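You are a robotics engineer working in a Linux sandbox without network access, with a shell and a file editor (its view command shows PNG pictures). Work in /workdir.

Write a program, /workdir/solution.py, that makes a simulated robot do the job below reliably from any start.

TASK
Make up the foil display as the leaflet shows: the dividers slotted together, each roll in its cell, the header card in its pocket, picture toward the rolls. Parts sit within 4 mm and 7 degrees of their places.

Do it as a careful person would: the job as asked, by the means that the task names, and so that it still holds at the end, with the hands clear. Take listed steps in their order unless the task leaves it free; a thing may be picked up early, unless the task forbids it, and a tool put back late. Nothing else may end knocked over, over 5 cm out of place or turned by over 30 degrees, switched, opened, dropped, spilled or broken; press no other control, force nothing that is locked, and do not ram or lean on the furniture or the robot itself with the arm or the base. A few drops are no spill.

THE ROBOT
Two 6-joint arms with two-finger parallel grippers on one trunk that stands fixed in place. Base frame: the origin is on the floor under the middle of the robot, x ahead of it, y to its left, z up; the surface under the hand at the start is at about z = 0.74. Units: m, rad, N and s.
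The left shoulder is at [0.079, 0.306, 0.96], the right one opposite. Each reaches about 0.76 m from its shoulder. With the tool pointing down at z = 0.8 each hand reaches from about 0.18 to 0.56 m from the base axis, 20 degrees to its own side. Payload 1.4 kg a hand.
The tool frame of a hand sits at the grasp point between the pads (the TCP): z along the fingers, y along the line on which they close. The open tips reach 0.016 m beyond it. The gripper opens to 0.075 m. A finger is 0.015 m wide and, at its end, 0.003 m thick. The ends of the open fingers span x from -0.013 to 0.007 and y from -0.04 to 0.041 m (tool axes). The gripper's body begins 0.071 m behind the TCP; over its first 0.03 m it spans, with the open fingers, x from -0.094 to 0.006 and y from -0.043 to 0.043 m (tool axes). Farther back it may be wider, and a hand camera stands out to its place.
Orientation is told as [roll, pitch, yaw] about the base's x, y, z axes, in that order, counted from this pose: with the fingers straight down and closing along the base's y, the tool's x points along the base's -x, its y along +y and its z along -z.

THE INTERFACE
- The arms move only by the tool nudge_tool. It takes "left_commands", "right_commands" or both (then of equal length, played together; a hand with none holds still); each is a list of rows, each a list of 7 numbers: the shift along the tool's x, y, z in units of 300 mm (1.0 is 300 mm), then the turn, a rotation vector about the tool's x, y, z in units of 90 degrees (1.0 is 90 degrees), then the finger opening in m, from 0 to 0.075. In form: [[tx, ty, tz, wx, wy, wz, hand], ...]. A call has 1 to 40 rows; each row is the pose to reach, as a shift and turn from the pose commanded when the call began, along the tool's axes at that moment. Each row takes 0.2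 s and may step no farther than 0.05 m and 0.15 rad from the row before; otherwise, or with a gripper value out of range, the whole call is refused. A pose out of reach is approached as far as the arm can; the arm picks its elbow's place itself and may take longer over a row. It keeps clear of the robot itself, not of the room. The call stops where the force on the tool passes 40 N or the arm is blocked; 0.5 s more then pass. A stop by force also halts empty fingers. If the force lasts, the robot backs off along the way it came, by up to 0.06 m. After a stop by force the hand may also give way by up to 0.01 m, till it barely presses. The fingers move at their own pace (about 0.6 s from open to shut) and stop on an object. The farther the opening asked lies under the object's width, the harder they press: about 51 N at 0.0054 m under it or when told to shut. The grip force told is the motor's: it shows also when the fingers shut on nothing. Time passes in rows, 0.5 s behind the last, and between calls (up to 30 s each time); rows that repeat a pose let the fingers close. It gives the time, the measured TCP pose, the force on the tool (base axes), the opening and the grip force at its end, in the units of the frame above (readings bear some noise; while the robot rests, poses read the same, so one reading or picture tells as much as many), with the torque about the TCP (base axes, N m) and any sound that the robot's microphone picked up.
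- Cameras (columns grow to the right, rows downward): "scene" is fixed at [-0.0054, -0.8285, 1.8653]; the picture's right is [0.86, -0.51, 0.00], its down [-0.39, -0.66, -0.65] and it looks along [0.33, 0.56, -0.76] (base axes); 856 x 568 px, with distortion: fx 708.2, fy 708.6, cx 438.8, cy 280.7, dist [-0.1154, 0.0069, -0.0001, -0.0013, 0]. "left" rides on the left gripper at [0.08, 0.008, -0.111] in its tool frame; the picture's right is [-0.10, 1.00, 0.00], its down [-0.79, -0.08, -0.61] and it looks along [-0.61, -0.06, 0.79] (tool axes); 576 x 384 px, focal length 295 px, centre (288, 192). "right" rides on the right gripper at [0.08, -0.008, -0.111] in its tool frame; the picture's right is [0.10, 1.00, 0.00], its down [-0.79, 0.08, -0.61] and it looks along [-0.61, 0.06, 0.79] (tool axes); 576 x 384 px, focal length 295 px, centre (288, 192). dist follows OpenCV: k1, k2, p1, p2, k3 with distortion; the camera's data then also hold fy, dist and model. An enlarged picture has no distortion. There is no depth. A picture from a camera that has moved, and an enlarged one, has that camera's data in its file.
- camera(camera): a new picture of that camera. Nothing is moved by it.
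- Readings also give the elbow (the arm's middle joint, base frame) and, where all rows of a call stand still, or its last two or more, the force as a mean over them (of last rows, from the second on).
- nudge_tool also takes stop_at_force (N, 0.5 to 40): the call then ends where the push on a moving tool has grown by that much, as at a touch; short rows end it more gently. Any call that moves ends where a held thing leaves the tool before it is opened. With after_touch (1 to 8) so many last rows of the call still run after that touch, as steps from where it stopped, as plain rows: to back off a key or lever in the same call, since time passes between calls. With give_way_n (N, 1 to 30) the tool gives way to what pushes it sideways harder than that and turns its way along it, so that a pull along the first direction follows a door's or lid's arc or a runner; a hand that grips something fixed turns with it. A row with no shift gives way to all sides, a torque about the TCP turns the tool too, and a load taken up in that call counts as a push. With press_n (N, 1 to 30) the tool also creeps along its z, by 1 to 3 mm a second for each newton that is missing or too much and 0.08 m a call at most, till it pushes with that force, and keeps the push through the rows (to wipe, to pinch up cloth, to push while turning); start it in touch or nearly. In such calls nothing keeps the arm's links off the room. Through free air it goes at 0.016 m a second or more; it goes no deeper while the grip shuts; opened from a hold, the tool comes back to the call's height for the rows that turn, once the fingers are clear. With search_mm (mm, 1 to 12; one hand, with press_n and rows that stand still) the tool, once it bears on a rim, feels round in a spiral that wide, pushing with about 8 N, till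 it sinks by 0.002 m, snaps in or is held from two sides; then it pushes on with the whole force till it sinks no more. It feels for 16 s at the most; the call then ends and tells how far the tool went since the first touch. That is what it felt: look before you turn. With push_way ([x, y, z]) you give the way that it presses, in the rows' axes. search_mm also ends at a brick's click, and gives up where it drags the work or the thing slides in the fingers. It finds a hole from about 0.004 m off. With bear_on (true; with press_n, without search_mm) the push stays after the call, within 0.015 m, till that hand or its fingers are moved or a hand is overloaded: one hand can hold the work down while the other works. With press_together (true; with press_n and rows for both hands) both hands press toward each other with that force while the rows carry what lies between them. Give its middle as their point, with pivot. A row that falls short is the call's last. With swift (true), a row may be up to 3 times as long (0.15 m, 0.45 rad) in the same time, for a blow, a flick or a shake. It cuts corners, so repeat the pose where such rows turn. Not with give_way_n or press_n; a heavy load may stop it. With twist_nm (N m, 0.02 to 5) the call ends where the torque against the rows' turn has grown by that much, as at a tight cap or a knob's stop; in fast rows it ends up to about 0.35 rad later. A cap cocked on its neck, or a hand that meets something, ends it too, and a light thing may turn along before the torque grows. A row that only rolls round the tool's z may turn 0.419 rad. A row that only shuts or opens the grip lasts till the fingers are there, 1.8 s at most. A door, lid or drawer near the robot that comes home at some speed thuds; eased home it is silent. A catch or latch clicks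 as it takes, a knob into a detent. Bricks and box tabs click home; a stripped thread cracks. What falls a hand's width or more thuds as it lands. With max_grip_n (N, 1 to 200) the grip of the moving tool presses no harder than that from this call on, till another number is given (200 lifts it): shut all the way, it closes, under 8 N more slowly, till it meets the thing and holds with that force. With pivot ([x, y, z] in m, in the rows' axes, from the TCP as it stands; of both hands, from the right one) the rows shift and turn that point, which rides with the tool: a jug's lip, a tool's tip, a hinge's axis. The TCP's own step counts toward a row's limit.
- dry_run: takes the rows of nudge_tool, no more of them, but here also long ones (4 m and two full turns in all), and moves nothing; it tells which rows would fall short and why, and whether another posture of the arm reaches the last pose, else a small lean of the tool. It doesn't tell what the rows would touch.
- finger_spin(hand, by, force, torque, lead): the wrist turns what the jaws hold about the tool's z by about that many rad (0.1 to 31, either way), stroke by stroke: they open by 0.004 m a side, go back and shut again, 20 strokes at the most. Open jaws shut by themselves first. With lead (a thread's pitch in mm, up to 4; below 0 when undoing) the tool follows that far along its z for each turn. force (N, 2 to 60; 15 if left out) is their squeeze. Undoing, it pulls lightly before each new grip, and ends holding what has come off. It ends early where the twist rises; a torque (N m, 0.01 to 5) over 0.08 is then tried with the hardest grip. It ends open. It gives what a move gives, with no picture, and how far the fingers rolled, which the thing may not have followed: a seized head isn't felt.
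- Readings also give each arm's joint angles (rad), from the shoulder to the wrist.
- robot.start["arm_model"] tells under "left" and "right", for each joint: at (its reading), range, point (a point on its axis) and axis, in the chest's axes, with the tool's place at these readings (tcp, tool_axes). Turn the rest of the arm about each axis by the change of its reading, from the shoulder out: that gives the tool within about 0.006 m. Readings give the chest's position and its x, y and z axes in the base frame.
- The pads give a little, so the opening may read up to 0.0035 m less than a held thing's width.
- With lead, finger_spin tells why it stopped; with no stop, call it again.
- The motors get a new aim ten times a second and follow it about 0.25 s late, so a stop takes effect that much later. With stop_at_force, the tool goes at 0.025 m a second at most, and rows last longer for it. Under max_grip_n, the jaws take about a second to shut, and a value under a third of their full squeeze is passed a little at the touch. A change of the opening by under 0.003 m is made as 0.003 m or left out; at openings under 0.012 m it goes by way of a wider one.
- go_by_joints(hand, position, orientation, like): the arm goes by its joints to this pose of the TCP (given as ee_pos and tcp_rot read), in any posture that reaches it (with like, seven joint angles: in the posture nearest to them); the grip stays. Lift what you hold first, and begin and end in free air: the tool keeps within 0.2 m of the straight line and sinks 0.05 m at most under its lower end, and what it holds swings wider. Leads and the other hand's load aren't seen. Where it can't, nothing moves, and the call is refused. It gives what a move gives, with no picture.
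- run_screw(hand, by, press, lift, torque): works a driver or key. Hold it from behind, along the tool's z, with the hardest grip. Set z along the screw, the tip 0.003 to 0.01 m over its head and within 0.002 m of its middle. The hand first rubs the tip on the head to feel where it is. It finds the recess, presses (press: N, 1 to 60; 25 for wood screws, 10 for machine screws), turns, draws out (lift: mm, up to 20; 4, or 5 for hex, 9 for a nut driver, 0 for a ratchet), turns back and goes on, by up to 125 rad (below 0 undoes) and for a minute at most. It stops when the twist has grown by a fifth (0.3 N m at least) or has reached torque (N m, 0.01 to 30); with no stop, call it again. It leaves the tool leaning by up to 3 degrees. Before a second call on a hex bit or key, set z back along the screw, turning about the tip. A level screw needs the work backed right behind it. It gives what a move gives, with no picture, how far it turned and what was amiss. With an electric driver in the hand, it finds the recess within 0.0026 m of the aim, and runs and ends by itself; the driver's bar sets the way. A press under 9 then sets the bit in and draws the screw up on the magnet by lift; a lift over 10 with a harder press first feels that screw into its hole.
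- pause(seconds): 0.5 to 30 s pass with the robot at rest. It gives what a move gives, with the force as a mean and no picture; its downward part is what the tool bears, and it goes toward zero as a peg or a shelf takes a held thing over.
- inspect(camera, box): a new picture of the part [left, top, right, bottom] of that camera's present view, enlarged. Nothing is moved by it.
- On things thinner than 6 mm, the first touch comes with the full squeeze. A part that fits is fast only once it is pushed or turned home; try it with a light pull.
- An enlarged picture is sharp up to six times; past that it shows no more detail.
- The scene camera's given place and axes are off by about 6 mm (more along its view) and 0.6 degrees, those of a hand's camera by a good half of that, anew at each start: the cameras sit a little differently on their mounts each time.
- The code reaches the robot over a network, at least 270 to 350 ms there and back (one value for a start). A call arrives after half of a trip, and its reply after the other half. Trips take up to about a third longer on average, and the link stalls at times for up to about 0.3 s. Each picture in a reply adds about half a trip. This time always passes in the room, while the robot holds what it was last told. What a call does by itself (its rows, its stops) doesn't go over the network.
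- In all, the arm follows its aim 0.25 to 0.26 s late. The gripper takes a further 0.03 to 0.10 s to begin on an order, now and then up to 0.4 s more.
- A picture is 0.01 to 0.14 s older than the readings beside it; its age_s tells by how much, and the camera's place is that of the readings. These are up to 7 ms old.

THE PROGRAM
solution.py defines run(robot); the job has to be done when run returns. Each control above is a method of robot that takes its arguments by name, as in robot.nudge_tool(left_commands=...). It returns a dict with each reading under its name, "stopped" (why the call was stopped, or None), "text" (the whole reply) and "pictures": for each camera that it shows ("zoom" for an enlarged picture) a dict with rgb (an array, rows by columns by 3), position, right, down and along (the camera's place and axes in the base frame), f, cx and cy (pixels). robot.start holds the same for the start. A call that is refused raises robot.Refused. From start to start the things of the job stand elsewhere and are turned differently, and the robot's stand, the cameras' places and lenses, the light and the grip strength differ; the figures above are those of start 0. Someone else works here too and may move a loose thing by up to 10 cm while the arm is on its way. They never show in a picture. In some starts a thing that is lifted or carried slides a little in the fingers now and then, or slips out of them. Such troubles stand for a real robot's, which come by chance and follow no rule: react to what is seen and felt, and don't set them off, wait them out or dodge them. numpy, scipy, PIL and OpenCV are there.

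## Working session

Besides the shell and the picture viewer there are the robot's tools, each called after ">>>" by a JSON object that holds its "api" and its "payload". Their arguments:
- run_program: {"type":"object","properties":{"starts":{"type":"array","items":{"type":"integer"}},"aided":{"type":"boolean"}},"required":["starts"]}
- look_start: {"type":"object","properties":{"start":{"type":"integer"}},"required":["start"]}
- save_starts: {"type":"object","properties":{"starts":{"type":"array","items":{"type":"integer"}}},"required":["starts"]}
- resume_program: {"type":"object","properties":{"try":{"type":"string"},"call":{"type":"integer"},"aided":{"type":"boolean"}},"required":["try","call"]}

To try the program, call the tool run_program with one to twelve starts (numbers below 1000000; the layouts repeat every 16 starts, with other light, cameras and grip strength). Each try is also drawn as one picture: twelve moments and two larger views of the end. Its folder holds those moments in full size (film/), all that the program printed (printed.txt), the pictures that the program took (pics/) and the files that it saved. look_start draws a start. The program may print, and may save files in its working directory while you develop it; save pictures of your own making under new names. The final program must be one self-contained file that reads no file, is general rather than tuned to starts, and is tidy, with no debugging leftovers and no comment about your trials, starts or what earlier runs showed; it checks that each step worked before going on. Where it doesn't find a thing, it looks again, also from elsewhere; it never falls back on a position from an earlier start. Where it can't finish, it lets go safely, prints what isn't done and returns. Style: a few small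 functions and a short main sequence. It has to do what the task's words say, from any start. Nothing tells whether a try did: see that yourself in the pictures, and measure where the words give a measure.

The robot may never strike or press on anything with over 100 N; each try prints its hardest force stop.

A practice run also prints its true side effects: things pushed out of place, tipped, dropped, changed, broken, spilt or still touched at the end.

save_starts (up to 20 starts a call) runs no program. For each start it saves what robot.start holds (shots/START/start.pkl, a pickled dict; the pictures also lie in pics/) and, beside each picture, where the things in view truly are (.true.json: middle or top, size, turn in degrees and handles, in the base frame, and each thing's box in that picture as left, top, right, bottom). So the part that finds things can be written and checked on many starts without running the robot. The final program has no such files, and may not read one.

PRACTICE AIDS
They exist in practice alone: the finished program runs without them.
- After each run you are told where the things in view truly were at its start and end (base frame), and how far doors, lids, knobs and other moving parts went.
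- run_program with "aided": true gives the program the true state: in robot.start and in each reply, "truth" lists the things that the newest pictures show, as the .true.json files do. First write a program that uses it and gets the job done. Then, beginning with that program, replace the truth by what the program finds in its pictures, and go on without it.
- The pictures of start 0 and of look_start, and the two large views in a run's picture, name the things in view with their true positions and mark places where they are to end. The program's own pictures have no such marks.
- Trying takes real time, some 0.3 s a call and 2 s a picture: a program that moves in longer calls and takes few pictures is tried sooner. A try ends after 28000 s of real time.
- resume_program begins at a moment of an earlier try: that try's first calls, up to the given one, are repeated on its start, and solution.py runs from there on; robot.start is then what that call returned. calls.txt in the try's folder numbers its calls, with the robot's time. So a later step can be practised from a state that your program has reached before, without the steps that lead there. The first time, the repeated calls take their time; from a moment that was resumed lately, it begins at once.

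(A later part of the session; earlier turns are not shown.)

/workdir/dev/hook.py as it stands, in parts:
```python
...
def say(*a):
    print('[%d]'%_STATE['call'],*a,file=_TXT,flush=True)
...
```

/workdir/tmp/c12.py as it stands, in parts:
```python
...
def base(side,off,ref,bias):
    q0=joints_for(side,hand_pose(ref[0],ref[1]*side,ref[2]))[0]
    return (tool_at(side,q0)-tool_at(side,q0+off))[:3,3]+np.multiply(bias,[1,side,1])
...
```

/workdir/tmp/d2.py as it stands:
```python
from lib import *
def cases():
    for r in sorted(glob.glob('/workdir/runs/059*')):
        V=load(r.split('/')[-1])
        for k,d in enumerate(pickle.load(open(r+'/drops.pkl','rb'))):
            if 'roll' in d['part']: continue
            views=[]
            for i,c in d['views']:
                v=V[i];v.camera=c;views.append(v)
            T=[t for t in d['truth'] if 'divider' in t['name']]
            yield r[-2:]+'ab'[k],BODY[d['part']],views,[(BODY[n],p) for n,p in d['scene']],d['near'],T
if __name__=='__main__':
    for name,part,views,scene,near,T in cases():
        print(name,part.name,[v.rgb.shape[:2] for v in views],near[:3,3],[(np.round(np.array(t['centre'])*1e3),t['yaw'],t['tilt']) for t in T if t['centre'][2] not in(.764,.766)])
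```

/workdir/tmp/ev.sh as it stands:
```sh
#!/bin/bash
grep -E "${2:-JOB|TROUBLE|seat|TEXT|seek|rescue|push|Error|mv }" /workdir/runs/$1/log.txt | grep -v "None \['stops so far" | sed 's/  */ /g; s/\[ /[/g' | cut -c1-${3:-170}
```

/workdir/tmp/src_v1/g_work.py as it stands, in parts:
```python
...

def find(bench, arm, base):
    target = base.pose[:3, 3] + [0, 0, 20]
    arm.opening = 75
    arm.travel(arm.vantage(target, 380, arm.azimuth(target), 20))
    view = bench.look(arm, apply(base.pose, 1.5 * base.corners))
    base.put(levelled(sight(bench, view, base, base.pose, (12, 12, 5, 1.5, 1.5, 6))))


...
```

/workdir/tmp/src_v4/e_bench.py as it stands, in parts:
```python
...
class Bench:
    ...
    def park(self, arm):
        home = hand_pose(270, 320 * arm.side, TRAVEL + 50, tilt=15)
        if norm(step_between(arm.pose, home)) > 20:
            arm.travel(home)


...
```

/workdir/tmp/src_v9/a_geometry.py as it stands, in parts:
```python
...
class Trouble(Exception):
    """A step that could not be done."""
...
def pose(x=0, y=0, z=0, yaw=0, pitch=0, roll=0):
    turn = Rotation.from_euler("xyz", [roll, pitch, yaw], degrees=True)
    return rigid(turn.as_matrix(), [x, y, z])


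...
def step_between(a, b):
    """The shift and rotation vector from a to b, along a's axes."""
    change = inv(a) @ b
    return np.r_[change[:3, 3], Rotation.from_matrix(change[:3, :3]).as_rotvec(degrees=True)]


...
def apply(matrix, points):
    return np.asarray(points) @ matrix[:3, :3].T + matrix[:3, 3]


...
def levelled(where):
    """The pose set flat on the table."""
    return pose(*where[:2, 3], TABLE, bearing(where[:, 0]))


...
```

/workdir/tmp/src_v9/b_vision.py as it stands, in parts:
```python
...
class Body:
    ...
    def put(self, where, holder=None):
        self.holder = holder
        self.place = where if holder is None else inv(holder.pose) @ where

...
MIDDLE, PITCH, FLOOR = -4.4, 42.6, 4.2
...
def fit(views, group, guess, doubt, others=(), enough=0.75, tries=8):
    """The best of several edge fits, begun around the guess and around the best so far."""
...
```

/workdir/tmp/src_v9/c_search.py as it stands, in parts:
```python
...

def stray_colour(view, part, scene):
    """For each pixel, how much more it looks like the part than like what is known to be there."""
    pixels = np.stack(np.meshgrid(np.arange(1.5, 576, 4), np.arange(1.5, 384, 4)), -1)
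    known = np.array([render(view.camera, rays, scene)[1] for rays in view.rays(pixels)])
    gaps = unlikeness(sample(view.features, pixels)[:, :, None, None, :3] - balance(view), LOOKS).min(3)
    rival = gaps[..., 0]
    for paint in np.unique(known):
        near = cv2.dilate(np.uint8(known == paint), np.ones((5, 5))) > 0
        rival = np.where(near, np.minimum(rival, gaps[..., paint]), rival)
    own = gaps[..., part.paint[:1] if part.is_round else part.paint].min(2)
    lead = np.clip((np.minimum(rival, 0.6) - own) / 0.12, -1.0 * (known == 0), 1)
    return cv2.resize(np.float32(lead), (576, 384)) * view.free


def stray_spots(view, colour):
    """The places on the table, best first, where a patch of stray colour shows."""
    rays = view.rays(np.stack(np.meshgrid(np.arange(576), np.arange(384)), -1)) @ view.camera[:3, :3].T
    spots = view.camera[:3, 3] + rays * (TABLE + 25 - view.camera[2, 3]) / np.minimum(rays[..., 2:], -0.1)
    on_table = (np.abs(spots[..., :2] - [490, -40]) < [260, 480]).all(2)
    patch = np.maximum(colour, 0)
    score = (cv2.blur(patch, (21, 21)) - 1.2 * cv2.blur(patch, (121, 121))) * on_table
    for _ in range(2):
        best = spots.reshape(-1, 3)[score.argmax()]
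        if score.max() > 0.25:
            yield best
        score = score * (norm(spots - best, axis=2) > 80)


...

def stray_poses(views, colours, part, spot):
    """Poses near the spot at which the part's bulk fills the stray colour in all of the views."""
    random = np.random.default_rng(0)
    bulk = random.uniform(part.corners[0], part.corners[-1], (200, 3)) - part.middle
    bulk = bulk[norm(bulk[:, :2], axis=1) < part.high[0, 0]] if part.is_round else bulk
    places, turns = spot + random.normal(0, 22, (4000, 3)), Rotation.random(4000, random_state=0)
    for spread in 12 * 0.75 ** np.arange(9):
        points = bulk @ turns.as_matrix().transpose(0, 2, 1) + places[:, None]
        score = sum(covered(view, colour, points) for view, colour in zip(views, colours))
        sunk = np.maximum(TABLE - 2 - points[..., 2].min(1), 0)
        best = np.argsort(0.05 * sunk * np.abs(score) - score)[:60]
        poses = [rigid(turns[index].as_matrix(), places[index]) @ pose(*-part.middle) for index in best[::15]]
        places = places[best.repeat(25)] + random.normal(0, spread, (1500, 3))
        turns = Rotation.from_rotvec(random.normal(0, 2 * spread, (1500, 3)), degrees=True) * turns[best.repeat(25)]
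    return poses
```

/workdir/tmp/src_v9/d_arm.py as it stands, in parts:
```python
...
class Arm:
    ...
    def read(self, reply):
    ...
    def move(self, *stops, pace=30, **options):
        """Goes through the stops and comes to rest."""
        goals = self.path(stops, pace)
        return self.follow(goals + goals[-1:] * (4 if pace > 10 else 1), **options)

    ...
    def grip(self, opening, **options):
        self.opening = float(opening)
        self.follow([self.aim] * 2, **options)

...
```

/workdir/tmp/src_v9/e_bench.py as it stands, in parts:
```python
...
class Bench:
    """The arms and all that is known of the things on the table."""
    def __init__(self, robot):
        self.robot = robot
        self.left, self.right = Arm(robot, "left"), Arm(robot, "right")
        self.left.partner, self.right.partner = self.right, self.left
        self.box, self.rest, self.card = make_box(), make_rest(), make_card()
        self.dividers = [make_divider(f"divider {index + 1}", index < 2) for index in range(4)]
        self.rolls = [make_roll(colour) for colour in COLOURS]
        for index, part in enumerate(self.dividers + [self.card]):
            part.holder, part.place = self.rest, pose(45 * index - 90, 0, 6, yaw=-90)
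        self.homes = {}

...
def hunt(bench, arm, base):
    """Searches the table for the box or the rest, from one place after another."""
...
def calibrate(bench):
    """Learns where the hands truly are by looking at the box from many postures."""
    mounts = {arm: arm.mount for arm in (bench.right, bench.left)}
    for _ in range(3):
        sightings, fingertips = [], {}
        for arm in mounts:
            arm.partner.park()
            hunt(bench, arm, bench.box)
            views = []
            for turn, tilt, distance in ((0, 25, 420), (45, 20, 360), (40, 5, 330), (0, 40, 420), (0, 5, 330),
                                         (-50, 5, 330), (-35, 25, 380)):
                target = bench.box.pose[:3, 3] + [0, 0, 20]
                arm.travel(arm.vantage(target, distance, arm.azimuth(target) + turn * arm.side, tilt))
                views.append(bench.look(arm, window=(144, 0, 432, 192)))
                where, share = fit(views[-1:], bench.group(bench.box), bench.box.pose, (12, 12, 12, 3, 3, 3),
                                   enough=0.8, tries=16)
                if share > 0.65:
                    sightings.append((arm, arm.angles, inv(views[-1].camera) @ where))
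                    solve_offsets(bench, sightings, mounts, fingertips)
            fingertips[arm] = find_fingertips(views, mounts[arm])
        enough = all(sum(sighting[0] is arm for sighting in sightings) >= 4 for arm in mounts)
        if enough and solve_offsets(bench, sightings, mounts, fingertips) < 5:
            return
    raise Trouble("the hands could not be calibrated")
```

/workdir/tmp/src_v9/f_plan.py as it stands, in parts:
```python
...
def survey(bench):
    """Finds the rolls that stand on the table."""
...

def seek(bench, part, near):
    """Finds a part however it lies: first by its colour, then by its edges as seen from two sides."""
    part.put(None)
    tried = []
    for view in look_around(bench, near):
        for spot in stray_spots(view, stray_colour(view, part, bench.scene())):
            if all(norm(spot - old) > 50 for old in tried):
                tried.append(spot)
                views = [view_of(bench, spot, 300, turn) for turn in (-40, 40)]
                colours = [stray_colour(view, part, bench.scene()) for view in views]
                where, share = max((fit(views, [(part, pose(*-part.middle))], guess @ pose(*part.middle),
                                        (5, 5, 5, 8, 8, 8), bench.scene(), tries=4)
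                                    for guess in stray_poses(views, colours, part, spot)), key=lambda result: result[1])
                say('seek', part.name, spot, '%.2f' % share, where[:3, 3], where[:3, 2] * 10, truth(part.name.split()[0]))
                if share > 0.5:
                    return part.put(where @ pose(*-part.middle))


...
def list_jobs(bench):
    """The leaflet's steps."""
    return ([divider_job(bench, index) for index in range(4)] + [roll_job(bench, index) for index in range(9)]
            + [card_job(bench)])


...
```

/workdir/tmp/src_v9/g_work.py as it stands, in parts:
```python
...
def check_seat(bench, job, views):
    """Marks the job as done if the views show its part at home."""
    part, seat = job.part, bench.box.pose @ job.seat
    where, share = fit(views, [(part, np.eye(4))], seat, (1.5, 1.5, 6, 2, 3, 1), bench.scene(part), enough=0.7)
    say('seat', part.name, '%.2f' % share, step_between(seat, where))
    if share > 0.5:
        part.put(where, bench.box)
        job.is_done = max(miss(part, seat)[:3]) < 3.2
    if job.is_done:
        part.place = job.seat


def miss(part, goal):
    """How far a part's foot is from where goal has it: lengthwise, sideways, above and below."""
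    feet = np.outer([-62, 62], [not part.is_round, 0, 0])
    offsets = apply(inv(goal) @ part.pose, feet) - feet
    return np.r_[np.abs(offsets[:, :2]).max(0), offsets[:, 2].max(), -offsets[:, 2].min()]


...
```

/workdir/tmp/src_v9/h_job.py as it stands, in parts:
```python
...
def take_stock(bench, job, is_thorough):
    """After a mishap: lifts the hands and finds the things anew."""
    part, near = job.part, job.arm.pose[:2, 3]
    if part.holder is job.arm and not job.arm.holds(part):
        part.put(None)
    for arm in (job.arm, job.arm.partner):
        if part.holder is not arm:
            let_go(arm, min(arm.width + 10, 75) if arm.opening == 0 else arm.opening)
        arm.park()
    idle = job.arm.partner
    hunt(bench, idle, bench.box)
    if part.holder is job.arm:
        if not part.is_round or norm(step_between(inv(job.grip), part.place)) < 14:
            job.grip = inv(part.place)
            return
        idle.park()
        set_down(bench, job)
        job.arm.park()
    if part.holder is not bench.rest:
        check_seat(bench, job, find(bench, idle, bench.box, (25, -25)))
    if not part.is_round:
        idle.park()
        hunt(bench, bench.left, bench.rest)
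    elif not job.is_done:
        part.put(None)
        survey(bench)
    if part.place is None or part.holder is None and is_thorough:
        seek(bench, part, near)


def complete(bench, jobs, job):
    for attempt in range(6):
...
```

View /workdir/tmp/a.png

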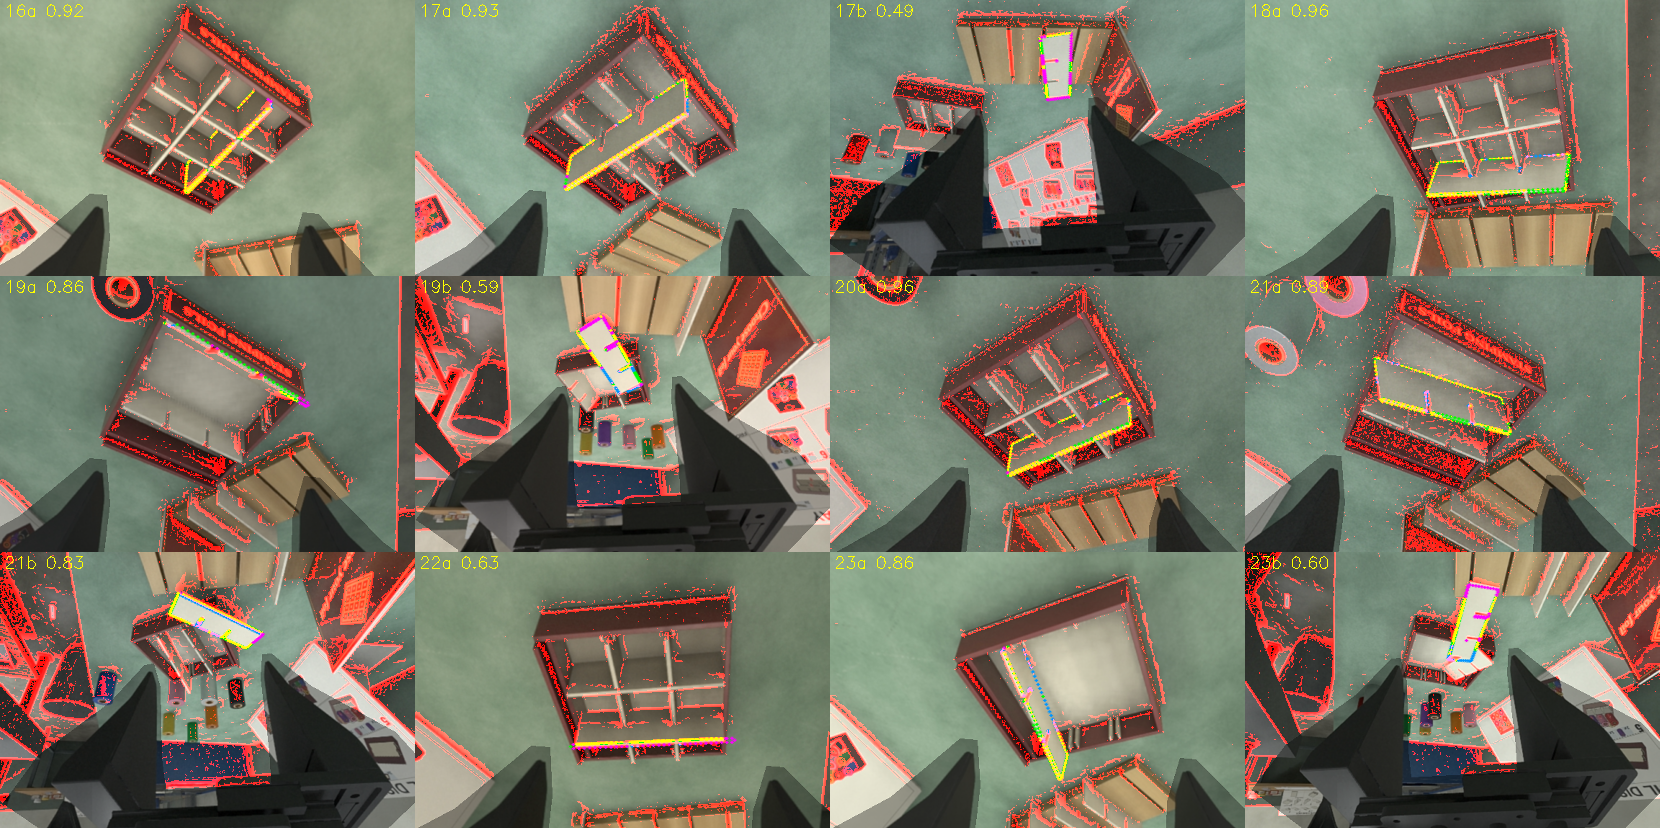

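```bash
cd /workdir/tmp && cat > d5.py <<'EOF'
from d2 import *
D=eval(sys.argv[1]);N=int(sys.argv[2])
for name,part,views,scene,near,T in cases():
    if name[2]=='b': continue
    t=time.time();index=int(part.name[-1])-1;aside=PITCH/2*(-1)**index
    seat=pose(MIDDLE+aside,0,FLOOR,yaw=-90) if index<2 else pose(MIDDLE,-aside,FLOOR)
    box=[p for b,p in scene if b.name=='box'][0];seat=box@seat
    w0,q0=fit(views,[(part,np.eye(4))],seat,(1.5,1.5,6,2,3,1),scene,enough=.7)
    w,q=fit(views,[(part,pose(z=-30))],seat@pose(z=48),D,scene,enough=.85,tries=N);w=w@pose(z=-30)
    err=lambda w:min(norm(np.array(t['centre'])*1e3-apply(w,part.middle)) for t in T if name=='16a' or t['centre'][2] not in(.764,.766))
    print(name,'seat %.2f err %.0f'%(q0,err(w0)),'wide %.2f'%q,'err %.0f'%err(w),step_between(seat,w),'%.1fs'%(time.time()-t),flush=True)
EOF
python3 d5.py "(8,20,20,25,16,6)" 100
```

```text
16a seat 0.90 err 2 wide 0.89 err 2 [ 0.26 -0.28  0.3  -0.65 -0.13  0.5 ] 0.2s
17a seat 0.28 err 44 wide 0.93 err 2 [-10.69  -4.36  41.19   0.05   0.09  -0.89] 6.9s
18a seat 0.27 err 26 wide 0.96 err 1 [-4.71  0.24 23.78 -0.14  8.35  0.45] 0.9s
19a seat 0.18 err 28 wide 0.84 err 94 [-0.47 68.31 49.11 45.12 -0.13  0.1 ] 12.5s
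20a seat 0.42 err 24 wide 0.96 err 3 [-0.29 -4.26 20.11  0.08 -0.   -0.4 ] 1.0s
21a seat 0.22 err 16 wide 0.88 err 1 [  8.05  -2.7   16.66  -3.2  -15.47  -2.29] 1.5s
22a seat 0.75 err 3 wide 0.96 err 3 [ 0.09 -3.67 19.7  -0.06  0.04 -0.82] 0.3s
23a seat 0.24 err 21 wide 0.86 err 2 [-6.74 10.43 16.75 -0.33 15.28  0.15] 4.4s
```

```bash
cd /workdir && python3 - <<'EOF'
import re
def sub(f,a,b):
    s=open(f).read();assert s.count(a)==1,(f,a,s.count(a));open(f,'w').write(s.replace(a,b))
sub('src/e_bench.py','''        for index, part in enumerate(self.dividers + [self.card]):
            part.holder, part.place = self.rest, pose(45 * index - 90, 0, 6, yaw=-90)
''','''        self.slots = {part: pose(x, 0, 6, yaw=-90) for part, x in zip(self.dividers + [self.card], range(-90, 91, 45))}
        for part, slot in self.slots.items():
            part.holder, part.place = self.rest, slot
''')
sub('src/e_bench.py','calibrated")\n\n\n\ndef look_around','calibrated")\n\n\ndef look_around')
s=open('src/e_bench.py').read()
a=s.index('def seek(');b=s.index('def find(')
s=s[:a]+s[a:b].replace('part','roll').replace('Finds a roll however','Finds a roll however')+'''def locate(bench, views, part, base, place):
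    """Finds a part at its place in the box or the rest, or a flat one that stands askew above it; tells if it did."""
    home, others, pivot = base.pose @ place, bench.scene(part), pose(z=30)
    where, share = fit(views, [(part, np.eye(4))], home, (1.5, 1.5, 6, 2, 3, 1), others, enough=0.7)
    is_seen = share > 0.5
    if not is_seen and not part.is_round:
        where, share = fit(views, [(part, inv(pivot))], home @ pose(z=18) @ pivot, (8, 20, 20, 25, 16, 6), others,
                           enough=0.85, tries=100)
        where, is_seen = where @ inv(pivot), share > 0.75 and where[2, 2] > 0.8
    say('seat', part.name, base.name, '%.2f' % share, step_between(home, where))
    if is_seen:
        part.put(where, base)
    return is_seen


'''+s[b:]
open('src/e_bench.py','w').write(s)
s=open('src/c_search.py').read()
a=s.index('def stray_colour(');b=s.index('def stray_spots(');c=s.index('def stray_poses(')
s=s[:a]+s[a:b].replace('gaps[..., part.paint[:1] if part.is_round else part.paint].min(2)','gaps[..., part.paint[0]]').replace('part','roll')+s[b:c]+s[c:].replace(' if part.is_round else bulk','').replace('part','roll')+'\n'
open('src/c_search.py','w').write(s)
sub('src/g_work.py','''    part, seat = job.part, bench.box.pose @ job.seat
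    where, share = fit(views, [(part, np.eye(4))], seat, (1.5, 1.5, 6, 2, 3, 1), bench.scene(part), enough=0.7)
    say('seat', part.name, '%.2f' % share, step_between(seat, where))
    if share > 0.5:
        part.put(where, bench.box)
        job.is_done = max(miss(part, seat)[:3]) < 3.2
    if job.is_done:
        part.place = job.seat
''','''    if locate(bench, views, job.part, bench.box, job.seat):
        job.is_done = max(miss(job.part, bench.box.pose @ job.seat)[:3]) < 3.2
    if job.is_done:
        job.part.place = job.seat
''')
sub('src/h_job.py','''        hunt(bench, bench.left, bench.rest)
    elif not job.is_done:
        part.put(None)
        survey(bench)
    if part.place is None or part.holder is None and is_thorough:
        seek(bench, part, near)
''','''        hunt(bench, bench.left, bench.rest)
        if part.place is None:
            locate(bench, find(bench, bench.left, bench.rest, (25, -25)), part, bench.rest, bench.slots[part])
    elif not job.is_done:
        part.put(None)
        survey(bench)
        if part.place is None or is_thorough:
            seek(bench, part, near)
''')
EOF
git diff --no-index --stat tmp/src_v9 src | tail -6; sed -n '/^def seek/,/^def locate/p' src/e_bench.py; grep -h " seat \(div\|head\)" runs/04[4-7]*/log.txt runs/051*/log.txt | awk '{print $5}' | sort -n | awk '{a[NR]=$1} END{print NR,a[1],a[2],a[3],a[5],a[10],a[int(NR/2)]}'
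cat > dev/x31.py <<'EOF'

_rng = np.random.default_rng(int(time.time()))
_dropped = set()
_insert, _put_in = insert, put_in
def _drop(job, where):
    _dropped.add(job.part); job.arm.grip(14); job.arm.grip(14); job.arm.move(pose(z=45) @ job.arm.aim); job.arm.grip(0)
    say('DROP', job.part.name, where); raise Trouble('let go on purpose')
def insert(bench, job, watcher):
    if job.part not in _dropped:
        job.arm.move(pose(*_rng.normal(0, 1.5, 2), _rng.uniform(-25, 0)) @ job.arm.aim); _drop(job, 'box')
    _insert(bench, job, watcher)
def put_in(bench, job):
    if job.part not in _dropped and _rng.random() < .25: _drop(job, 'rest')
    _put_in(bench, job)
def run(robot):
    bench = Bench(robot); jobs = list_jobs(bench)
    calibrate(bench); hunt(bench, bench.left, bench.rest)
    bench.homes = {base: levelled(base.pose) for base in (bench.rest, bench.box)}
    bench.left.park(); survey(bench); bench.right.park()
    try:
        for job in jobs[:4]:
            say('JOB', job.part.name); complete(bench, jobs, job)
    except Trouble as t: print(t)
EOF
./mk.sh dev/x31.py
```

```text
171 0.52 0.54 0.54 0.58 0.65 0.88Traceback (most recent call last):
  File "<stdin>", line 10, in <module>
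  File "<stdin>", line 3, in sub
AssertionError: ('src/e_bench.py', 'calibrated")\n\n\n\ndef look_around', 0)
bash: git: command not found
```

>>> {"api": "run_program", "payload": {"starts": [24,26,27,29], "aided": true}}

```text
start 24: the program crashed; ended at 0 s after 0 calls; force stops 0; side effects: none; picture: runs/061_start24/film.png
truly, at the start (base frame, m): display box middle [0.451, -0.009, 0.762], turned -104.0 degrees; slotted divider middle [0.281, 0.243, 0.766], turned -93.0 degrees; slotted divider middle [0.326, 0.24, 0.766], turned -93.0 degrees; slotted divider middle [0.371, 0.238, 0.766], turned -93.0 degrees; slotted divider middle [0.416, 0.235, 0.766], turned -93.0 degrees; header card middle [0.458, 0.232, 0.821], turned -93.0 degrees; gold foil roll middle [0.461, -0.341, 0.772], turned -80.0 degrees; silver foil roll middle [0.371, -0.135, 0.772], turned -93.0 degrees; orange foil roll middle [0.541, -0.222, 0.772], turned -111.0 degrees; red foil roll middle [0.34, -0.306, 0.772], turned -107.0 degrees; pink foil roll middle [0.548, -0.145, 0.772], turned -95.0 degrees; purple foil roll middle [0.473, -0.278, 0.772], turned -90.0 degrees; blue foil roll middle [0.296, -0.196, 0.772], turned -102.0 degrees; green foil roll middle [0.539, -0.323, 0.772], turned -118.0 degrees; black foil roll middle [0.426, -0.164, 0.772], turned -85.0 degrees; slotted rest middle [0.371, 0.238, 0.749], turned -93.0 degrees
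truly, at the end (base frame, m): display box middle [0.451, -0.009, 0.762], turned -104.0 degrees; slotted divider middle [0.281, 0.243, 0.766], turned -93.0 degrees; slotted divider middle [0.326, 0.24, 0.766], turned -93.0 degrees; slotted divider middle [0.371, 0.238, 0.766], turned -93.0 degrees; slotted divider middle [0.416, 0.235, 0.766], turned -93.0 degrees; header card middle [0.458, 0.232, 0.821], turned -93.0 degrees; gold foil roll middle [0.461, -0.341, 0.772], turned -80.0 degrees; silver foil roll middle [0.371, -0.135, 0.772], turned -93.0 degrees; orange foil roll middle [0.541, -0.222, 0.772], turned -111.0 degrees; red foil roll middle [0.34, -0.306, 0.772], turned -107.0 degrees; pink foil roll middle [0.548, -0.145, 0.772], turned -95.0 degrees; purple foil roll middle [0.473, -0.278, 0.772], turned -90.0 degrees; blue foil roll middle [0.296, -0.196, 0.772], turned -102.0 degrees; green foil roll middle [0.539, -0.323, 0.772], turned -118.0 degrees; black foil roll middle [0.426, -0.164, 0.772], turned -85.0 degrees; slotted rest middle [0.371, 0.238, 0.749], turned -93.0 degrees
Traceback (most recent call last):
  File "solution.py", line 1543, in <module>
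    _rng = np.random.default_rng(int(time.time()))
                                     ^^^^
NameError: name 'time' is not defined. Did you forget to import 'time'?

start 26: the program crashed; ended at 0 s after 0 calls; force stops 0; side effects: none; picture: runs/061_start26/film.png
truly, at the start (base frame, m): display box middle [0.528, -0.066, 0.762], turned -111.0 degrees; slotted divider middle [0.44, 0.171, 0.766], turned -68.0 degrees; slotted divider middle [0.482, 0.188, 0.766], turned -68.0 degrees; slotted divider middle [0.523, 0.205, 0.766], turned -68.0 degrees; slotted divider middle [0.565, 0.222, 0.766], turned -68.0 degrees; header card middle [0.604, 0.238, 0.821], turned -68.0 degrees; gold foil roll middle [0.471, -0.374, 0.772], turned -63.0 degrees; silver foil roll middle [0.296, -0.11, 0.772], turned -81.0 degrees; orange foil roll middle [0.59, -0.272, 0.772], turned -84.0 degrees; red foil roll middle [0.351, -0.363, 0.772], turned -92.0 degrees; pink foil roll middle [0.54, -0.196, 0.772], turned -93.0 degrees; purple foil roll middle [0.534, -0.265, 0.772], turned -97.0 degrees; blue foil roll middle [0.357, -0.199, 0.772], turned -98.0 degrees; green foil roll middle [0.435, -0.287, 0.772], turned -74.0 degrees; black foil roll middle [0.461, -0.195, 0.772], turned -98.0 degrees; small letter t block middle [0.37, 0.49, 0.752], turned -98.0 degrees
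truly, at the end (base frame, m): display box middle [0.528, -0.066, 0.762], turned -111.0 degrees; slotted divider middle [0.44, 0.171, 0.766], turned -68.0 degrees; slotted divider middle [0.482, 0.188, 0.766], turned -68.0 degrees; slotted divider middle [0.523, 0.205, 0.766], turned -68.0 degrees; slotted divider middle [0.565, 0.222, 0.766], turned -68.0 degrees; header card middle [0.604, 0.238, 0.821], turned -68.0 degrees; gold foil roll middle [0.471, -0.374, 0.772], turned -63.0 degrees; silver foil roll middle [0.296, -0.11, 0.772], turned -81.0 degrees; orange foil roll middle [0.59, -0.272, 0.772], turned -84.0 degrees; red foil roll middle [0.351, -0.363, 0.772], turned -92.0 degrees; pink foil roll middle [0.54, -0.196, 0.772], turned -93.0 degrees; purple foil roll middle [0.534, -0.265, 0.772], turned -97.0 degrees; blue foil roll middle [0.357, -0.199, 0.772], turned -98.0 degrees; green foil roll middle [0.435, -0.287, 0.772], turned -74.0 degrees; black foil roll middle [0.461, -0.195, 0.772], turned -98.0 degrees; small letter t block middle [0.37, 0.49, 0.752], turned -98.0 degrees
Traceback (most recent call last):
  File "solution.py", line 1543, in <module>
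    _rng = np.random.default_rng(int(time.time()))
                                     ^^^^
NameError: name 'time' is not defined. Did you forget to import 'time'?

start 27: the program crashed; ended at 0 s after 0 calls; force stops 0; side effects: none; picture: runs/061_start27/film.png
truly, at the start (base frame, m): display box middle [0.51, 0.069, 0.762], turned -102.0 degrees; slotted divider middle [0.412, 0.279, 0.766], turned -63.0 degrees; slotted divider middle [0.452, 0.299, 0.766], turned -63.0 degrees; slotted divider middle [0.492, 0.32, 0.766], turned -63.0 degrees; slotted divider middle [0.532, 0.34, 0.766], turned -63.0 degrees; header card middle [0.57, 0.36, 0.821], turned -63.0 degrees; gold foil roll middle [0.476, -0.269, 0.772], turned -88.0 degrees; silver foil roll middle [0.385, -0.12, 0.772], turned -70.0 degrees; orange foil roll middle [0.624, -0.081, 0.772], turned -70.0 degrees; red foil roll middle [0.373, -0.275, 0.772], turned -86.0 degrees; pink foil roll middle [0.636, 0.002, 0.772], turned -96.0 degrees; purple foil roll middle [0.532, -0.147, 0.772], turned -79.0 degrees; blue foil roll middle [0.29, -0.122, 0.772], turned -96.0 degrees; green foil roll middle [0.626, -0.21, 0.772], turned -55.0 degrees; black foil roll middle [0.472, -0.141, 0.772], turned -85.0 degrees; slotted rest middle [0.492, 0.32, 0.749], turned -63.0 degrees
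truly, at the end (base frame, m): display box middle [0.51, 0.069, 0.762], turned -102.0 degrees; slotted divider middle [0.412, 0.279, 0.766], turned -63.0 degrees; slotted divider middle [0.452, 0.299, 0.766], turned -63.0 degrees; slotted divider middle [0.492, 0.32, 0.766], turned -63.0 degrees; slotted divider middle [0.532, 0.34, 0.766], turned -63.0 degrees; header card middle [0.57, 0.36, 0.821], turned -63.0 degrees; gold foil roll middle [0.476, -0.269, 0.772], turned -88.0 degrees; silver foil roll middle [0.385, -0.12, 0.772], turned -70.0 degrees; orange foil roll middle [0.624, -0.081, 0.772], turned -70.0 degrees; red foil roll middle [0.373, -0.275, 0.772], turned -86.0 degrees; pink foil roll middle [0.636, 0.002, 0.772], turned -96.0 degrees; purple foil roll middle [0.532, -0.147, 0.772], turned -79.0 degrees; blue foil roll middle [0.29, -0.122, 0.772], turned -96.0 degrees; green foil roll middle [0.626, -0.21, 0.772], turned -55.0 degrees; black foil roll middle [0.472, -0.141, 0.772], turned -85.0 degrees; slotted rest middle [0.492, 0.32, 0.749], turned -63.0 degrees
Traceback (most recent call last):
  File "solution.py", line 1543, in <module>
    _rng = np.random.default_rng(int(time.time()))
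                                     ^^^^
NameError: name 'time' is not defined. Did you forget to import 'time'?

start 29: the program crashed; ended at 0 s after 0 calls; force stops 0; side effects: none; picture: runs/061_start29/film.png
truly, at the start (base frame, m): display box middle [0.513, -0.01, 0.762], turned -119.0 degrees; slotted divider middle [0.446, 0.204, 0.766], turned -86.0 degrees; slotted divider middle [0.491, 0.207, 0.766], turned -86.0 degrees; slotted divider middle [0.536, 0.21, 0.766], turned -86.0 degrees; slotted divider middle [0.58, 0.213, 0.766], turned -86.0 degrees; header card middle [0.623, 0.216, 0.821], turned -86.0 degrees; gold foil roll middle [0.536, -0.339, 0.772], turned -91.0 degrees; silver foil roll middle [0.405, -0.149, 0.772], turned -120.0 degrees; orange foil roll middle [0.687, -0.249, 0.772], turned -120.0 degrees; red foil roll middle [0.438, -0.306, 0.772], turned -109.0 degrees; pink foil roll middle [0.618, -0.208, 0.772], turned -63.0 degrees; purple foil roll middle [0.543, -0.224, 0.772], turned -89.0 degrees; blue foil roll middle [0.336, -0.135, 0.772], turned -67.0 degrees; green foil roll middle [0.619, -0.3, 0.772], turned -119.0 degrees; black foil roll middle [0.54, -0.168, 0.772], turned -95.0 degrees; small letter t block middle [0.42, 0.54, 0.752], turned -98.0 degrees
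truly, at the end (base frame, m): display box middle [0.513, -0.01, 0.762], turned -119.0 degrees; slotted divider middle [0.446, 0.204, 0.766], turned -86.0 degrees; slotted divider middle [0.491, 0.207, 0.766], turned -86.0 degrees; slotted divider middle [0.536, 0.21, 0.766], turned -86.0 degrees; slotted divider middle [0.58, 0.213, 0.766], turned -86.0 degrees; header card middle [0.623, 0.216, 0.821], turned -86.0 degrees; gold foil roll middle [0.536, -0.339, 0.772], turned -91.0 degrees; silver foil roll middle [0.405, -0.149, 0.772], turned -120.0 degrees; orange foil roll middle [0.687, -0.249, 0.772], turned -120.0 degrees; red foil roll middle [0.438, -0.306, 0.772], turned -109.0 degrees; pink foil roll middle [0.618, -0.208, 0.772], turned -63.0 degrees; purple foil roll middle [0.543, -0.224, 0.772], turned -89.0 degrees; blue foil roll middle [0.336, -0.135, 0.772], turned -67.0 degrees; green foil roll middle [0.619, -0.3, 0.772], turned -119.0 degrees; black foil roll middle [0.54, -0.168, 0.772], turned -95.0 degrees; small letter t block middle [0.42, 0.54, 0.752], turned -98.0 degrees
Traceback (most recent call last):
  File "solution.py", line 1543, in <module>
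    _rng = np.random.default_rng(int(time.time()))
                                     ^^^^
NameError: name 'time' is not defined. Did you forget to import 'time'?
```

```bash
cd /workdir && cp tmp/final_v1.py solution.py; for r in runs/061*; do echo == $r; tmp/ev.sh $(basename $r) "DROP|TROUBLE|seat|Error|STUCK" 120 | grep -v purpose; done
```

```text
== runs/061_start24
== runs/061_start26
== runs/061_start27
== runs/061_start29grep: /workdir/runs/061_start24/log.txt: No such file or directory
grep: /workdir/runs/061_start26/log.txt: No such file or directory
grep: /workdir/runs/061_start27/log.txt: No such file or directory
grep: /workdir/runs/061_start29/log.txt: No such file or directory
```

```bash
cd /workdir && grep -n "slots" src/*.py | head; python3 - <<'EOF'
import re
def sub(f,a,b):
    s=open(f).read();assert s.count(a)==1,(f,a,s.count(a));open(f,'w').write(s.replace(a,b))
import glob
F=[f for f in glob.glob('src/*.py') if 'def seek(' in open(f).read()][0];print(F)
s=open(F).read()
a=s.index('def seek(');b=s.index('def find(')
s=s[:a]+s[a:b].replace('part','roll')+'''def locate(bench, views, part, base, place):
    """Finds a part at its place in the box or the rest, or a flat one that stands askew above it; tells if it did."""
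    home, others, pivot = base.pose @ place, bench.scene(part), pose(z=30)
    where, share = fit(views, [(part, np.eye(4))], home, (1.5, 1.5, 6, 2, 3, 1), others, enough=0.7)
    is_seen = share > 0.5
    if not is_seen and not part.is_round:
        where, share = fit(views, [(part, inv(pivot))], home @ pose(z=18) @ pivot, (8, 20, 20, 25, 16, 6), others,
                           enough=0.85, tries=100)
        where, is_seen = where @ inv(pivot), share > 0.75 and where[2, 2] > 0.8
    say('seat', part.name, base.name, '%.2f' % share, step_between(home, where))
    if is_seen:
        part.put(where, base)
    return is_seen


'''+s[b:]
open(F,'w').write(s.lstrip('\n').join(['\n\n','']) if F.endswith('f_plan.py') else s)
s=open('src/c_search.py').read()
a=s.index('def stray_colour(');b=s.index('def stray_spots(');c=s.index('def stray_poses(')
s=s[:a]+s[a:b].replace('gaps[..., part.paint[:1] if part.is_round else part.paint].min(2)','gaps[..., part.paint[0]]').replace('part','roll')+s[b:c]+s[c:].replace(' if part.is_round else bulk','').replace('part','roll')
open('src/c_search.py','w').write(s)
sub('src/g_work.py','''    part, seat = job.part, bench.box.pose @ job.seat
    where, share = fit(views, [(part, np.eye(4))], seat, (1.5, 1.5, 6, 2, 3, 1), bench.scene(part), enough=0.7)
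    say('seat', part.name, '%.2f' % share, step_between(seat, where))
    if share > 0.5:
        part.put(where, bench.box)
        job.is_done = max(miss(part, seat)[:3]) < 3.2
    if job.is_done:
        part.place = job.seat
''','''    if locate(bench, views, job.part, bench.box, job.seat):
        job.is_done = max(miss(job.part, bench.box.pose @ job.seat)[:3]) < 3.2
    if job.is_done:
        job.part.place = job.seat
''')
sub('src/h_job.py','''        hunt(bench, bench.left, bench.rest)
    elif not job.is_done:
        part.put(None)
        survey(bench)
    if part.place is None or part.holder is None and is_thorough:
        seek(bench, part, near)
''','''        hunt(bench, bench.left, bench.rest)
        if part.place is None:
            locate(bench, find(bench, bench.left, bench.rest, (25, -25)), part, bench.rest, bench.slots[part])
    elif not job.is_done:
        part.put(None)
        survey(bench)
        if part.place is None or is_thorough:
            seek(bench, part, near)
''')
EOF
cat > mkfinal.sh <<'EOF'
#!/bin/bash
cat /workdir/src/[a-z]_*.py | grep -v '^ *say(' | python3 -c "
import sys,re
s=re.sub(r'\n+(?=^(def |class |# -----))',lambda m:'\n\n\n',sys.stdin.read(),flags=re.M)
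s=re.sub(r'(^# -----.*)\n+',r'\1\n\n',s,flags=re.M)
sys.stdout.write(s.rstrip('\n')+'\n')" > ${1:-/workdir/solution.py}
python3 -m py_compile ${1:-/workdir/solution.py}
EOF
./mkfinal.sh tmp/cand.py && diff tmp/final_v1.py tmp/cand.py
sed -i 's/default_rng(int(time.time()))/default_rng()/' dev/x31.py; ./mk.sh dev/x31.py && (cd tmp && python3 -c "import runpy;runpy.run_path('../solution.py');print('loads')")
```

```text
src/b_vision.py:131:def make_divider(name, slots_up):
src/b_vision.py:132:    solid, slotted = ((0, 20), (20, 40)) if slots_up else ((20, 40), (0, 20))
src/e_bench.py:14:        self.slots = {part: pose(x, 0, 6, yaw=-90) for part, x in zip(self.dividers + [self.card], range(-90, 91, 45))}
src/e_bench.py:15:        for part, slot in self.slots.items():
src/f_plan.py
439,440c439,440
< def stray_colour(view, part, scene):
<     """For each pixel, how much more it looks like the part than like what is known to be there."""
---
> def stray_colour(view, roll, scene):
>     """For each pixel, how much more it looks like the roll than like what is known to be there."""
448c448
<     own = gaps[..., part.paint[:1] if part.is_round else part.paint].min(2)
---
>     own = gaps[..., roll.paint[0]]
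474,475c474,475
< def stray_poses(views, colours, part, spot):
<     """Poses near the spot at which the part's bulk fills the stray colour in all of the views."""
---
> def stray_poses(views, colours, roll, spot):
>     """Poses near the spot at which the roll's bulk fills the stray colour in all of the views."""
477,478c477,478
<     bulk = random.uniform(part.corners[0], part.corners[-1], (200, 3)) - part.middle
<     bulk = bulk[norm(bulk[:, :2], axis=1) < part.high[0, 0]] if part.is_round else bulk
---
>     bulk = random.uniform(roll.corners[0], roll.corners[-1], (200, 3)) - roll.middle
>     bulk = bulk[norm(bulk[:, :2], axis=1) < roll.high[0, 0]]
485c485
<         poses = [rigid(turns[index].as_matrix(), places[index]) @ pose(*-part.middle) for index in best[::15]]
---
>         poses = [rigid(turns[index].as_matrix(), places[index]) @ pose(*-roll.middle) for index in best[::15]]
489a490
> 
747,748c748,750
<         for index, part in enumerate(self.dividers + [self.card]):
<             part.holder, part.place = self.rest, pose(45 * index - 90, 0, 6, yaw=-90)
---
>         self.slots = {part: pose(x, 0, 6, yaw=-90) for part, x in zip(self.dividers + [self.card], range(-90, 91, 45))}
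>         for part, slot in self.slots.items():
>             part.holder, part.place = self.rest, slot
886d887
< 
918,920c919,921
< def seek(bench, part, near):
<     """Finds a part however it lies: first by its colour, then by its edges as seen from two sides."""
<     part.put(None)
---
> def seek(bench, roll, near):
>     """Finds a roll however it lies: first by its colour, then by its edges as seen from two sides."""
>     roll.put(None)
923c924
<         for spot in stray_spots(view, stray_colour(view, part, bench.scene())):
---
>         for spot in stray_spots(view, stray_colour(view, roll, bench.scene())):
927,928c928,929
<                 colours = [stray_colour(view, part, bench.scene()) for view in views]
<                 where, share = max((fit(views, [(part, pose(*-part.middle))], guess @ pose(*part.middle),
---
>                 colours = [stray_colour(view, roll, bench.scene()) for view in views]
>                 where, share = max((fit(views, [(roll, pose(*-roll.middle))], guess @ pose(*roll.middle),
930c931
<                                     for guess in stray_poses(views, colours, part, spot)), key=lambda result: result[1])
---
>                                     for guess in stray_poses(views, colours, roll, spot)), key=lambda result: result[1])
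932c933,947
<                     return part.put(where @ pose(*-part.middle))
---
>                     return roll.put(where @ pose(*-roll.middle))
> 
> 
> def locate(bench, views, part, base, place):
>     """Finds a part at its place in the box or the rest, or a flat one that stands askew above it; tells if it did."""
>     home, others, pivot = base.pose @ place, bench.scene(part), pose(z=30)
>     where, share = fit(views, [(part, np.eye(4))], home, (1.5, 1.5, 6, 2, 3, 1), others, enough=0.7)
>     is_seen = share > 0.5
>     if not is_seen and not part.is_round:
>         where, share = fit(views, [(part, inv(pivot))], home @ pose(z=18) @ pivot, (8, 20, 20, 25, 16, 6), others,
>                            enough=0.85, tries=100)
>         where, is_seen = where @ inv(pivot), share > 0.75 and where[2, 2] > 0.8
>     if is_seen:
>         part.put(where, base)
>     return is_seen
1365,1369c1380,1381
<     part, seat = job.part, bench.box.pose @ job.seat
<     where, share = fit(views, [(part, np.eye(4))], seat, (1.5, 1.5, 6, 2, 3, 1), bench.scene(part), enough=0.7)
<     if share > 0.5:
<         part.put(where, bench.box)
<         job.is_done = max(miss(part, seat)[:3]) < 3.2
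---
>     if locate(bench, views, job.part, bench.box, job.seat):
>         job.is_done = max(miss(job.part, bench.box.pose @ job.seat)[:3]) < 3.2
1371c1383
<         part.place = job.seat
---
>         job.part.place = job.seat
1510a1523,1524
>         if part.place is None:
>             locate(bench, find(bench, bench.left, bench.rest, (25, -25)), part, bench.rest, bench.slots[part])
1514,1515c1528,1529
<     if part.place is None or part.holder is None and is_thorough:
<         seek(bench, part, near)
---
>         if part.place is None or is_thorough:
>             seek(bench, part, near)
loads
```

>>> {"api": "run_program", "payload": {"starts": [26,27,29], "aided": true}}

```text
start 26: the program ran to its end; ended at 697 s after 402 calls; force stops 0; side effects: none; picture: runs/062_start26/film.png
truly, at the start (base frame, m): display box middle [0.528, -0.066, 0.762], turned -111.0 degrees; slotted divider middle [0.44, 0.171, 0.766], turned -68.0 degrees; slotted divider middle [0.482, 0.188, 0.766], turned -68.0 degrees; slotted divider middle [0.523, 0.205, 0.766], turned -68.0 degrees; slotted divider middle [0.565, 0.222, 0.766], turned -68.0 degrees; header card middle [0.604, 0.238, 0.821], turned -68.0 degrees; gold foil roll middle [0.471, -0.374, 0.772], turned -63.0 degrees; silver foil roll middle [0.296, -0.11, 0.772], turned -81.0 degrees; orange foil roll middle [0.59, -0.272, 0.772], turned -84.0 degrees; red foil roll middle [0.351, -0.363, 0.772], turned -92.0 degrees; pink foil roll middle [0.54, -0.196, 0.772], turned -93.0 degrees; purple foil roll middle [0.534, -0.265, 0.772], turned -97.0 degrees; blue foil roll middle [0.357, -0.199, 0.772], turned -98.0 degrees; green foil roll middle [0.435, -0.287, 0.772],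 turned -74.0 degrees; black foil roll middle [0.461, -0.195, 0.772], turned -98.0 degrees; small letter t block middle [0.37, 0.49, 0.752], turned -98.0 degrees
truly, at the end (base frame, m): display box middle [0.434, -0.02, 0.762], turned -60.0 degrees; slotted divider middle [0.411, -0.033, 0.764], turned -60.0 degrees; slotted divider middle [0.425, 0.163, 0.766], turned -68.0 degrees; slotted divider middle [0.439, -0.046, 0.789], turned 32.0 degrees; slotted divider middle [0.507, 0.198, 0.766], turned -68.0 degrees; header card middle [0.549, 0.214, 0.821], turned -68.0 degrees; gold foil roll middle [0.471, -0.374, 0.772], turned -63.0 degrees; silver foil roll middle [0.296, -0.11, 0.772], turned -81.0 degrees; orange foil roll middle [0.59, -0.272, 0.772], turned -84.0 degrees; red foil roll middle [0.351, -0.363, 0.772], turned -92.0 degrees; pink foil roll middle [0.54, -0.196, 0.772], turned -93.0 degrees; purple foil roll middle [0.534, -0.265, 0.772], turned -97.0 degrees; blue foil roll middle [0.357, -0.199, 0.772], turned -98.0 degrees; green foil roll middle [0.435, -0.287, 0.772], turned -74.0 degrees; black foil roll middle [0.461, -0.195, 0.772], turned -98.0 degrees; slotted rest middle [0.466, 0.181, 0.749], turned -68.0 degrees
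Trying again: let go on purpose.
Trying again: let go on purpose.
Trying again: let go on purpose.
Trying again: the left hand is held up.
Trying again: the left hand is held up.
Trying again: the left hand is held up.
Trying again: the left hand is held up.
Trying again: the left hand is held up.
the divider 3 could not be put in

start 27: the program ran to its end; ended at 626 s after 341 calls; force stops 11, the hardest at 58 N; side effects: display rack is still touched; picture: runs/062_start27/film.png
truly, at the start (base frame, m): display box middle [0.51, 0.069, 0.762], turned -102.0 degrees; slotted divider middle [0.412, 0.279, 0.766], turned -63.0 degrees; slotted divider middle [0.452, 0.299, 0.766], turned -63.0 degrees; slotted divider middle [0.492, 0.32, 0.766], turned -63.0 degrees; slotted divider middle [0.532, 0.34, 0.766], turned -63.0 degrees; header card middle [0.57, 0.36, 0.821], turned -63.0 degrees; gold foil roll middle [0.476, -0.269, 0.772], turned -88.0 degrees; silver foil roll middle [0.385, -0.12, 0.772], turned -70.0 degrees; orange foil roll middle [0.624, -0.081, 0.772], turned -70.0 degrees; red foil roll middle [0.373, -0.275, 0.772], turned -86.0 degrees; pink foil roll middle [0.636, 0.002, 0.772], turned -96.0 degrees; purple foil roll middle [0.532, -0.147, 0.772], turned -79.0 degrees; blue foil roll middle [0.29, -0.122, 0.772], turned -96.0 degrees; green foil roll middle [0.626, -0.21, 0.772], turned -55.0 degrees; black foil roll middle [0.472, -0.141, 0.772], turned -85.0 degrees; slotted rest middle [0.492, 0.32, 0.749], turned -63.0 degrees
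truly, at the end (base frame, m): display box middle [0.449, 0.065, 0.762], turned -68.0 degrees; slotted divider middle [0.465, 0.072, 0.764], turned -68.0 degrees; slotted divider middle [0.425, 0.056, 0.764], turned -68.0 degrees; slotted divider middle [0.448, 0.296, 0.766], turned -64.0 degrees; slotted divider middle [0.489, 0.316, 0.766], turned -64.0 degrees; header card middle [0.529, 0.336, 0.821], turned -64.0 degrees; gold foil roll middle [0.476, -0.269, 0.772], turned -88.0 degrees; silver foil roll middle [0.385, -0.12, 0.772], turned -70.0 degrees; orange foil roll middle [0.624, -0.081, 0.772], turned -70.0 degrees; red foil roll middle [0.373, -0.275, 0.772], turned -86.0 degrees; pink foil roll middle [0.636, 0.002, 0.772], turned -96.0 degrees; purple foil roll middle [0.532, -0.147, 0.772], turned -79.0 degrees; blue foil roll middle [0.29, -0.122, 0.772], turned -96.0 degrees; green foil roll middle [0.626, -0.21, 0.772], turned -55.0 degrees; black foil roll middle [0.472, -0.141, 0.772], turned -85.0 degrees; slotted rest middle [0.448, 0.296, 0.749], turned -64.0 degrees
Trying again: let go on purpose.
Trying again: let go on purpose.
Trying again: the divider 2 does not go in.
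Trying again: the left hand is held up.
Trying again: the left hand is held up.
Trying again: the left hand is held up.
Trying again: the left hand is held up.
the divider 2 could not be put in

start 29: the program ran to its end; ended at 1123 s after 560 calls; force stops 0; side effects: display strip is still touched; picture: runs/062_start29/film.png
truly, at the start (base frame, m): display box middle [0.513, -0.01, 0.762], turned -119.0 degrees; slotted divider middle [0.446, 0.204, 0.766], turned -86.0 degrees; slotted divider middle [0.491, 0.207, 0.766], turned -86.0 degrees; slotted divider middle [0.536, 0.21, 0.766], turned -86.0 degrees; slotted divider middle [0.58, 0.213, 0.766], turned -86.0 degrees; header card middle [0.623, 0.216, 0.821], turned -86.0 degrees; gold foil roll middle [0.536, -0.339, 0.772], turned -91.0 degrees; silver foil roll middle [0.405, -0.149, 0.772], turned -120.0 degrees; orange foil roll middle [0.687, -0.249, 0.772], turned -120.0 degrees; red foil roll middle [0.438, -0.306, 0.772], turned -109.0 degrees; pink foil roll middle [0.618, -0.208, 0.772], turned -63.0 degrees; purple foil roll middle [0.543, -0.224, 0.772], turned -89.0 degrees; blue foil roll middle [0.336, -0.135, 0.772], turned -67.0 degrees; green foil roll middle [0.619, -0.3, 0.772], turned -119.0 degrees; black foil roll middle [0.54, -0.168, 0.772], turned -95.0 degrees; small letter t block middle [0.42, 0.54, 0.752], turned -98.0 degrees
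truly, at the end (base frame, m): display box middle [0.396, -0.014, 0.762], turned -83.0 degrees; slotted divider middle [0.413, -0.012, 0.764], turned -83.0 degrees; slotted divider middle [0.381, -0.017, 0.778], turned -79.0 degrees; slotted divider middle [0.368, -0.017, 0.832], turned -83.0 degrees; slotted divider middle [0.483, 0.207, 0.766], turned -87.0 degrees; header card middle [0.524, 0.209, 0.821], turned -87.0 degrees; gold foil roll middle [0.536, -0.339, 0.772], turned -91.0 degrees; silver foil roll middle [0.405, -0.149, 0.772], turned -120.0 degrees; orange foil roll middle [0.687, -0.249, 0.772], turned -120.0 degrees; red foil roll middle [0.438, -0.306, 0.772], turned -109.0 degrees; pink foil roll middle [0.618, -0.208, 0.772], turned -63.0 degrees; purple foil roll middle [0.543, -0.224, 0.772], turned -89.0 degrees; blue foil roll middle [0.336, -0.135, 0.772], turned -67.0 degrees; green foil roll middle [0.619, -0.3, 0.772], turned -119.0 degrees; black foil roll middle [0.54, -0.168, 0.772], turned -95.0 degrees; slotted rest middle [0.438, 0.205, 0.749], turned -87.0 degrees
Trying again: the box is not where it was.
Trying again: let go on purpose.
Trying again: let go on purpose.
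Trying again: the divider 2 does not go in.
Trying again: the divider 2 does not go in.
Trying again: the divider 2 does not go in.
Trying again: the divider 2 does not go in.
Trying again: the divider 2 does not go in.
the divider 2 could not be put in
```

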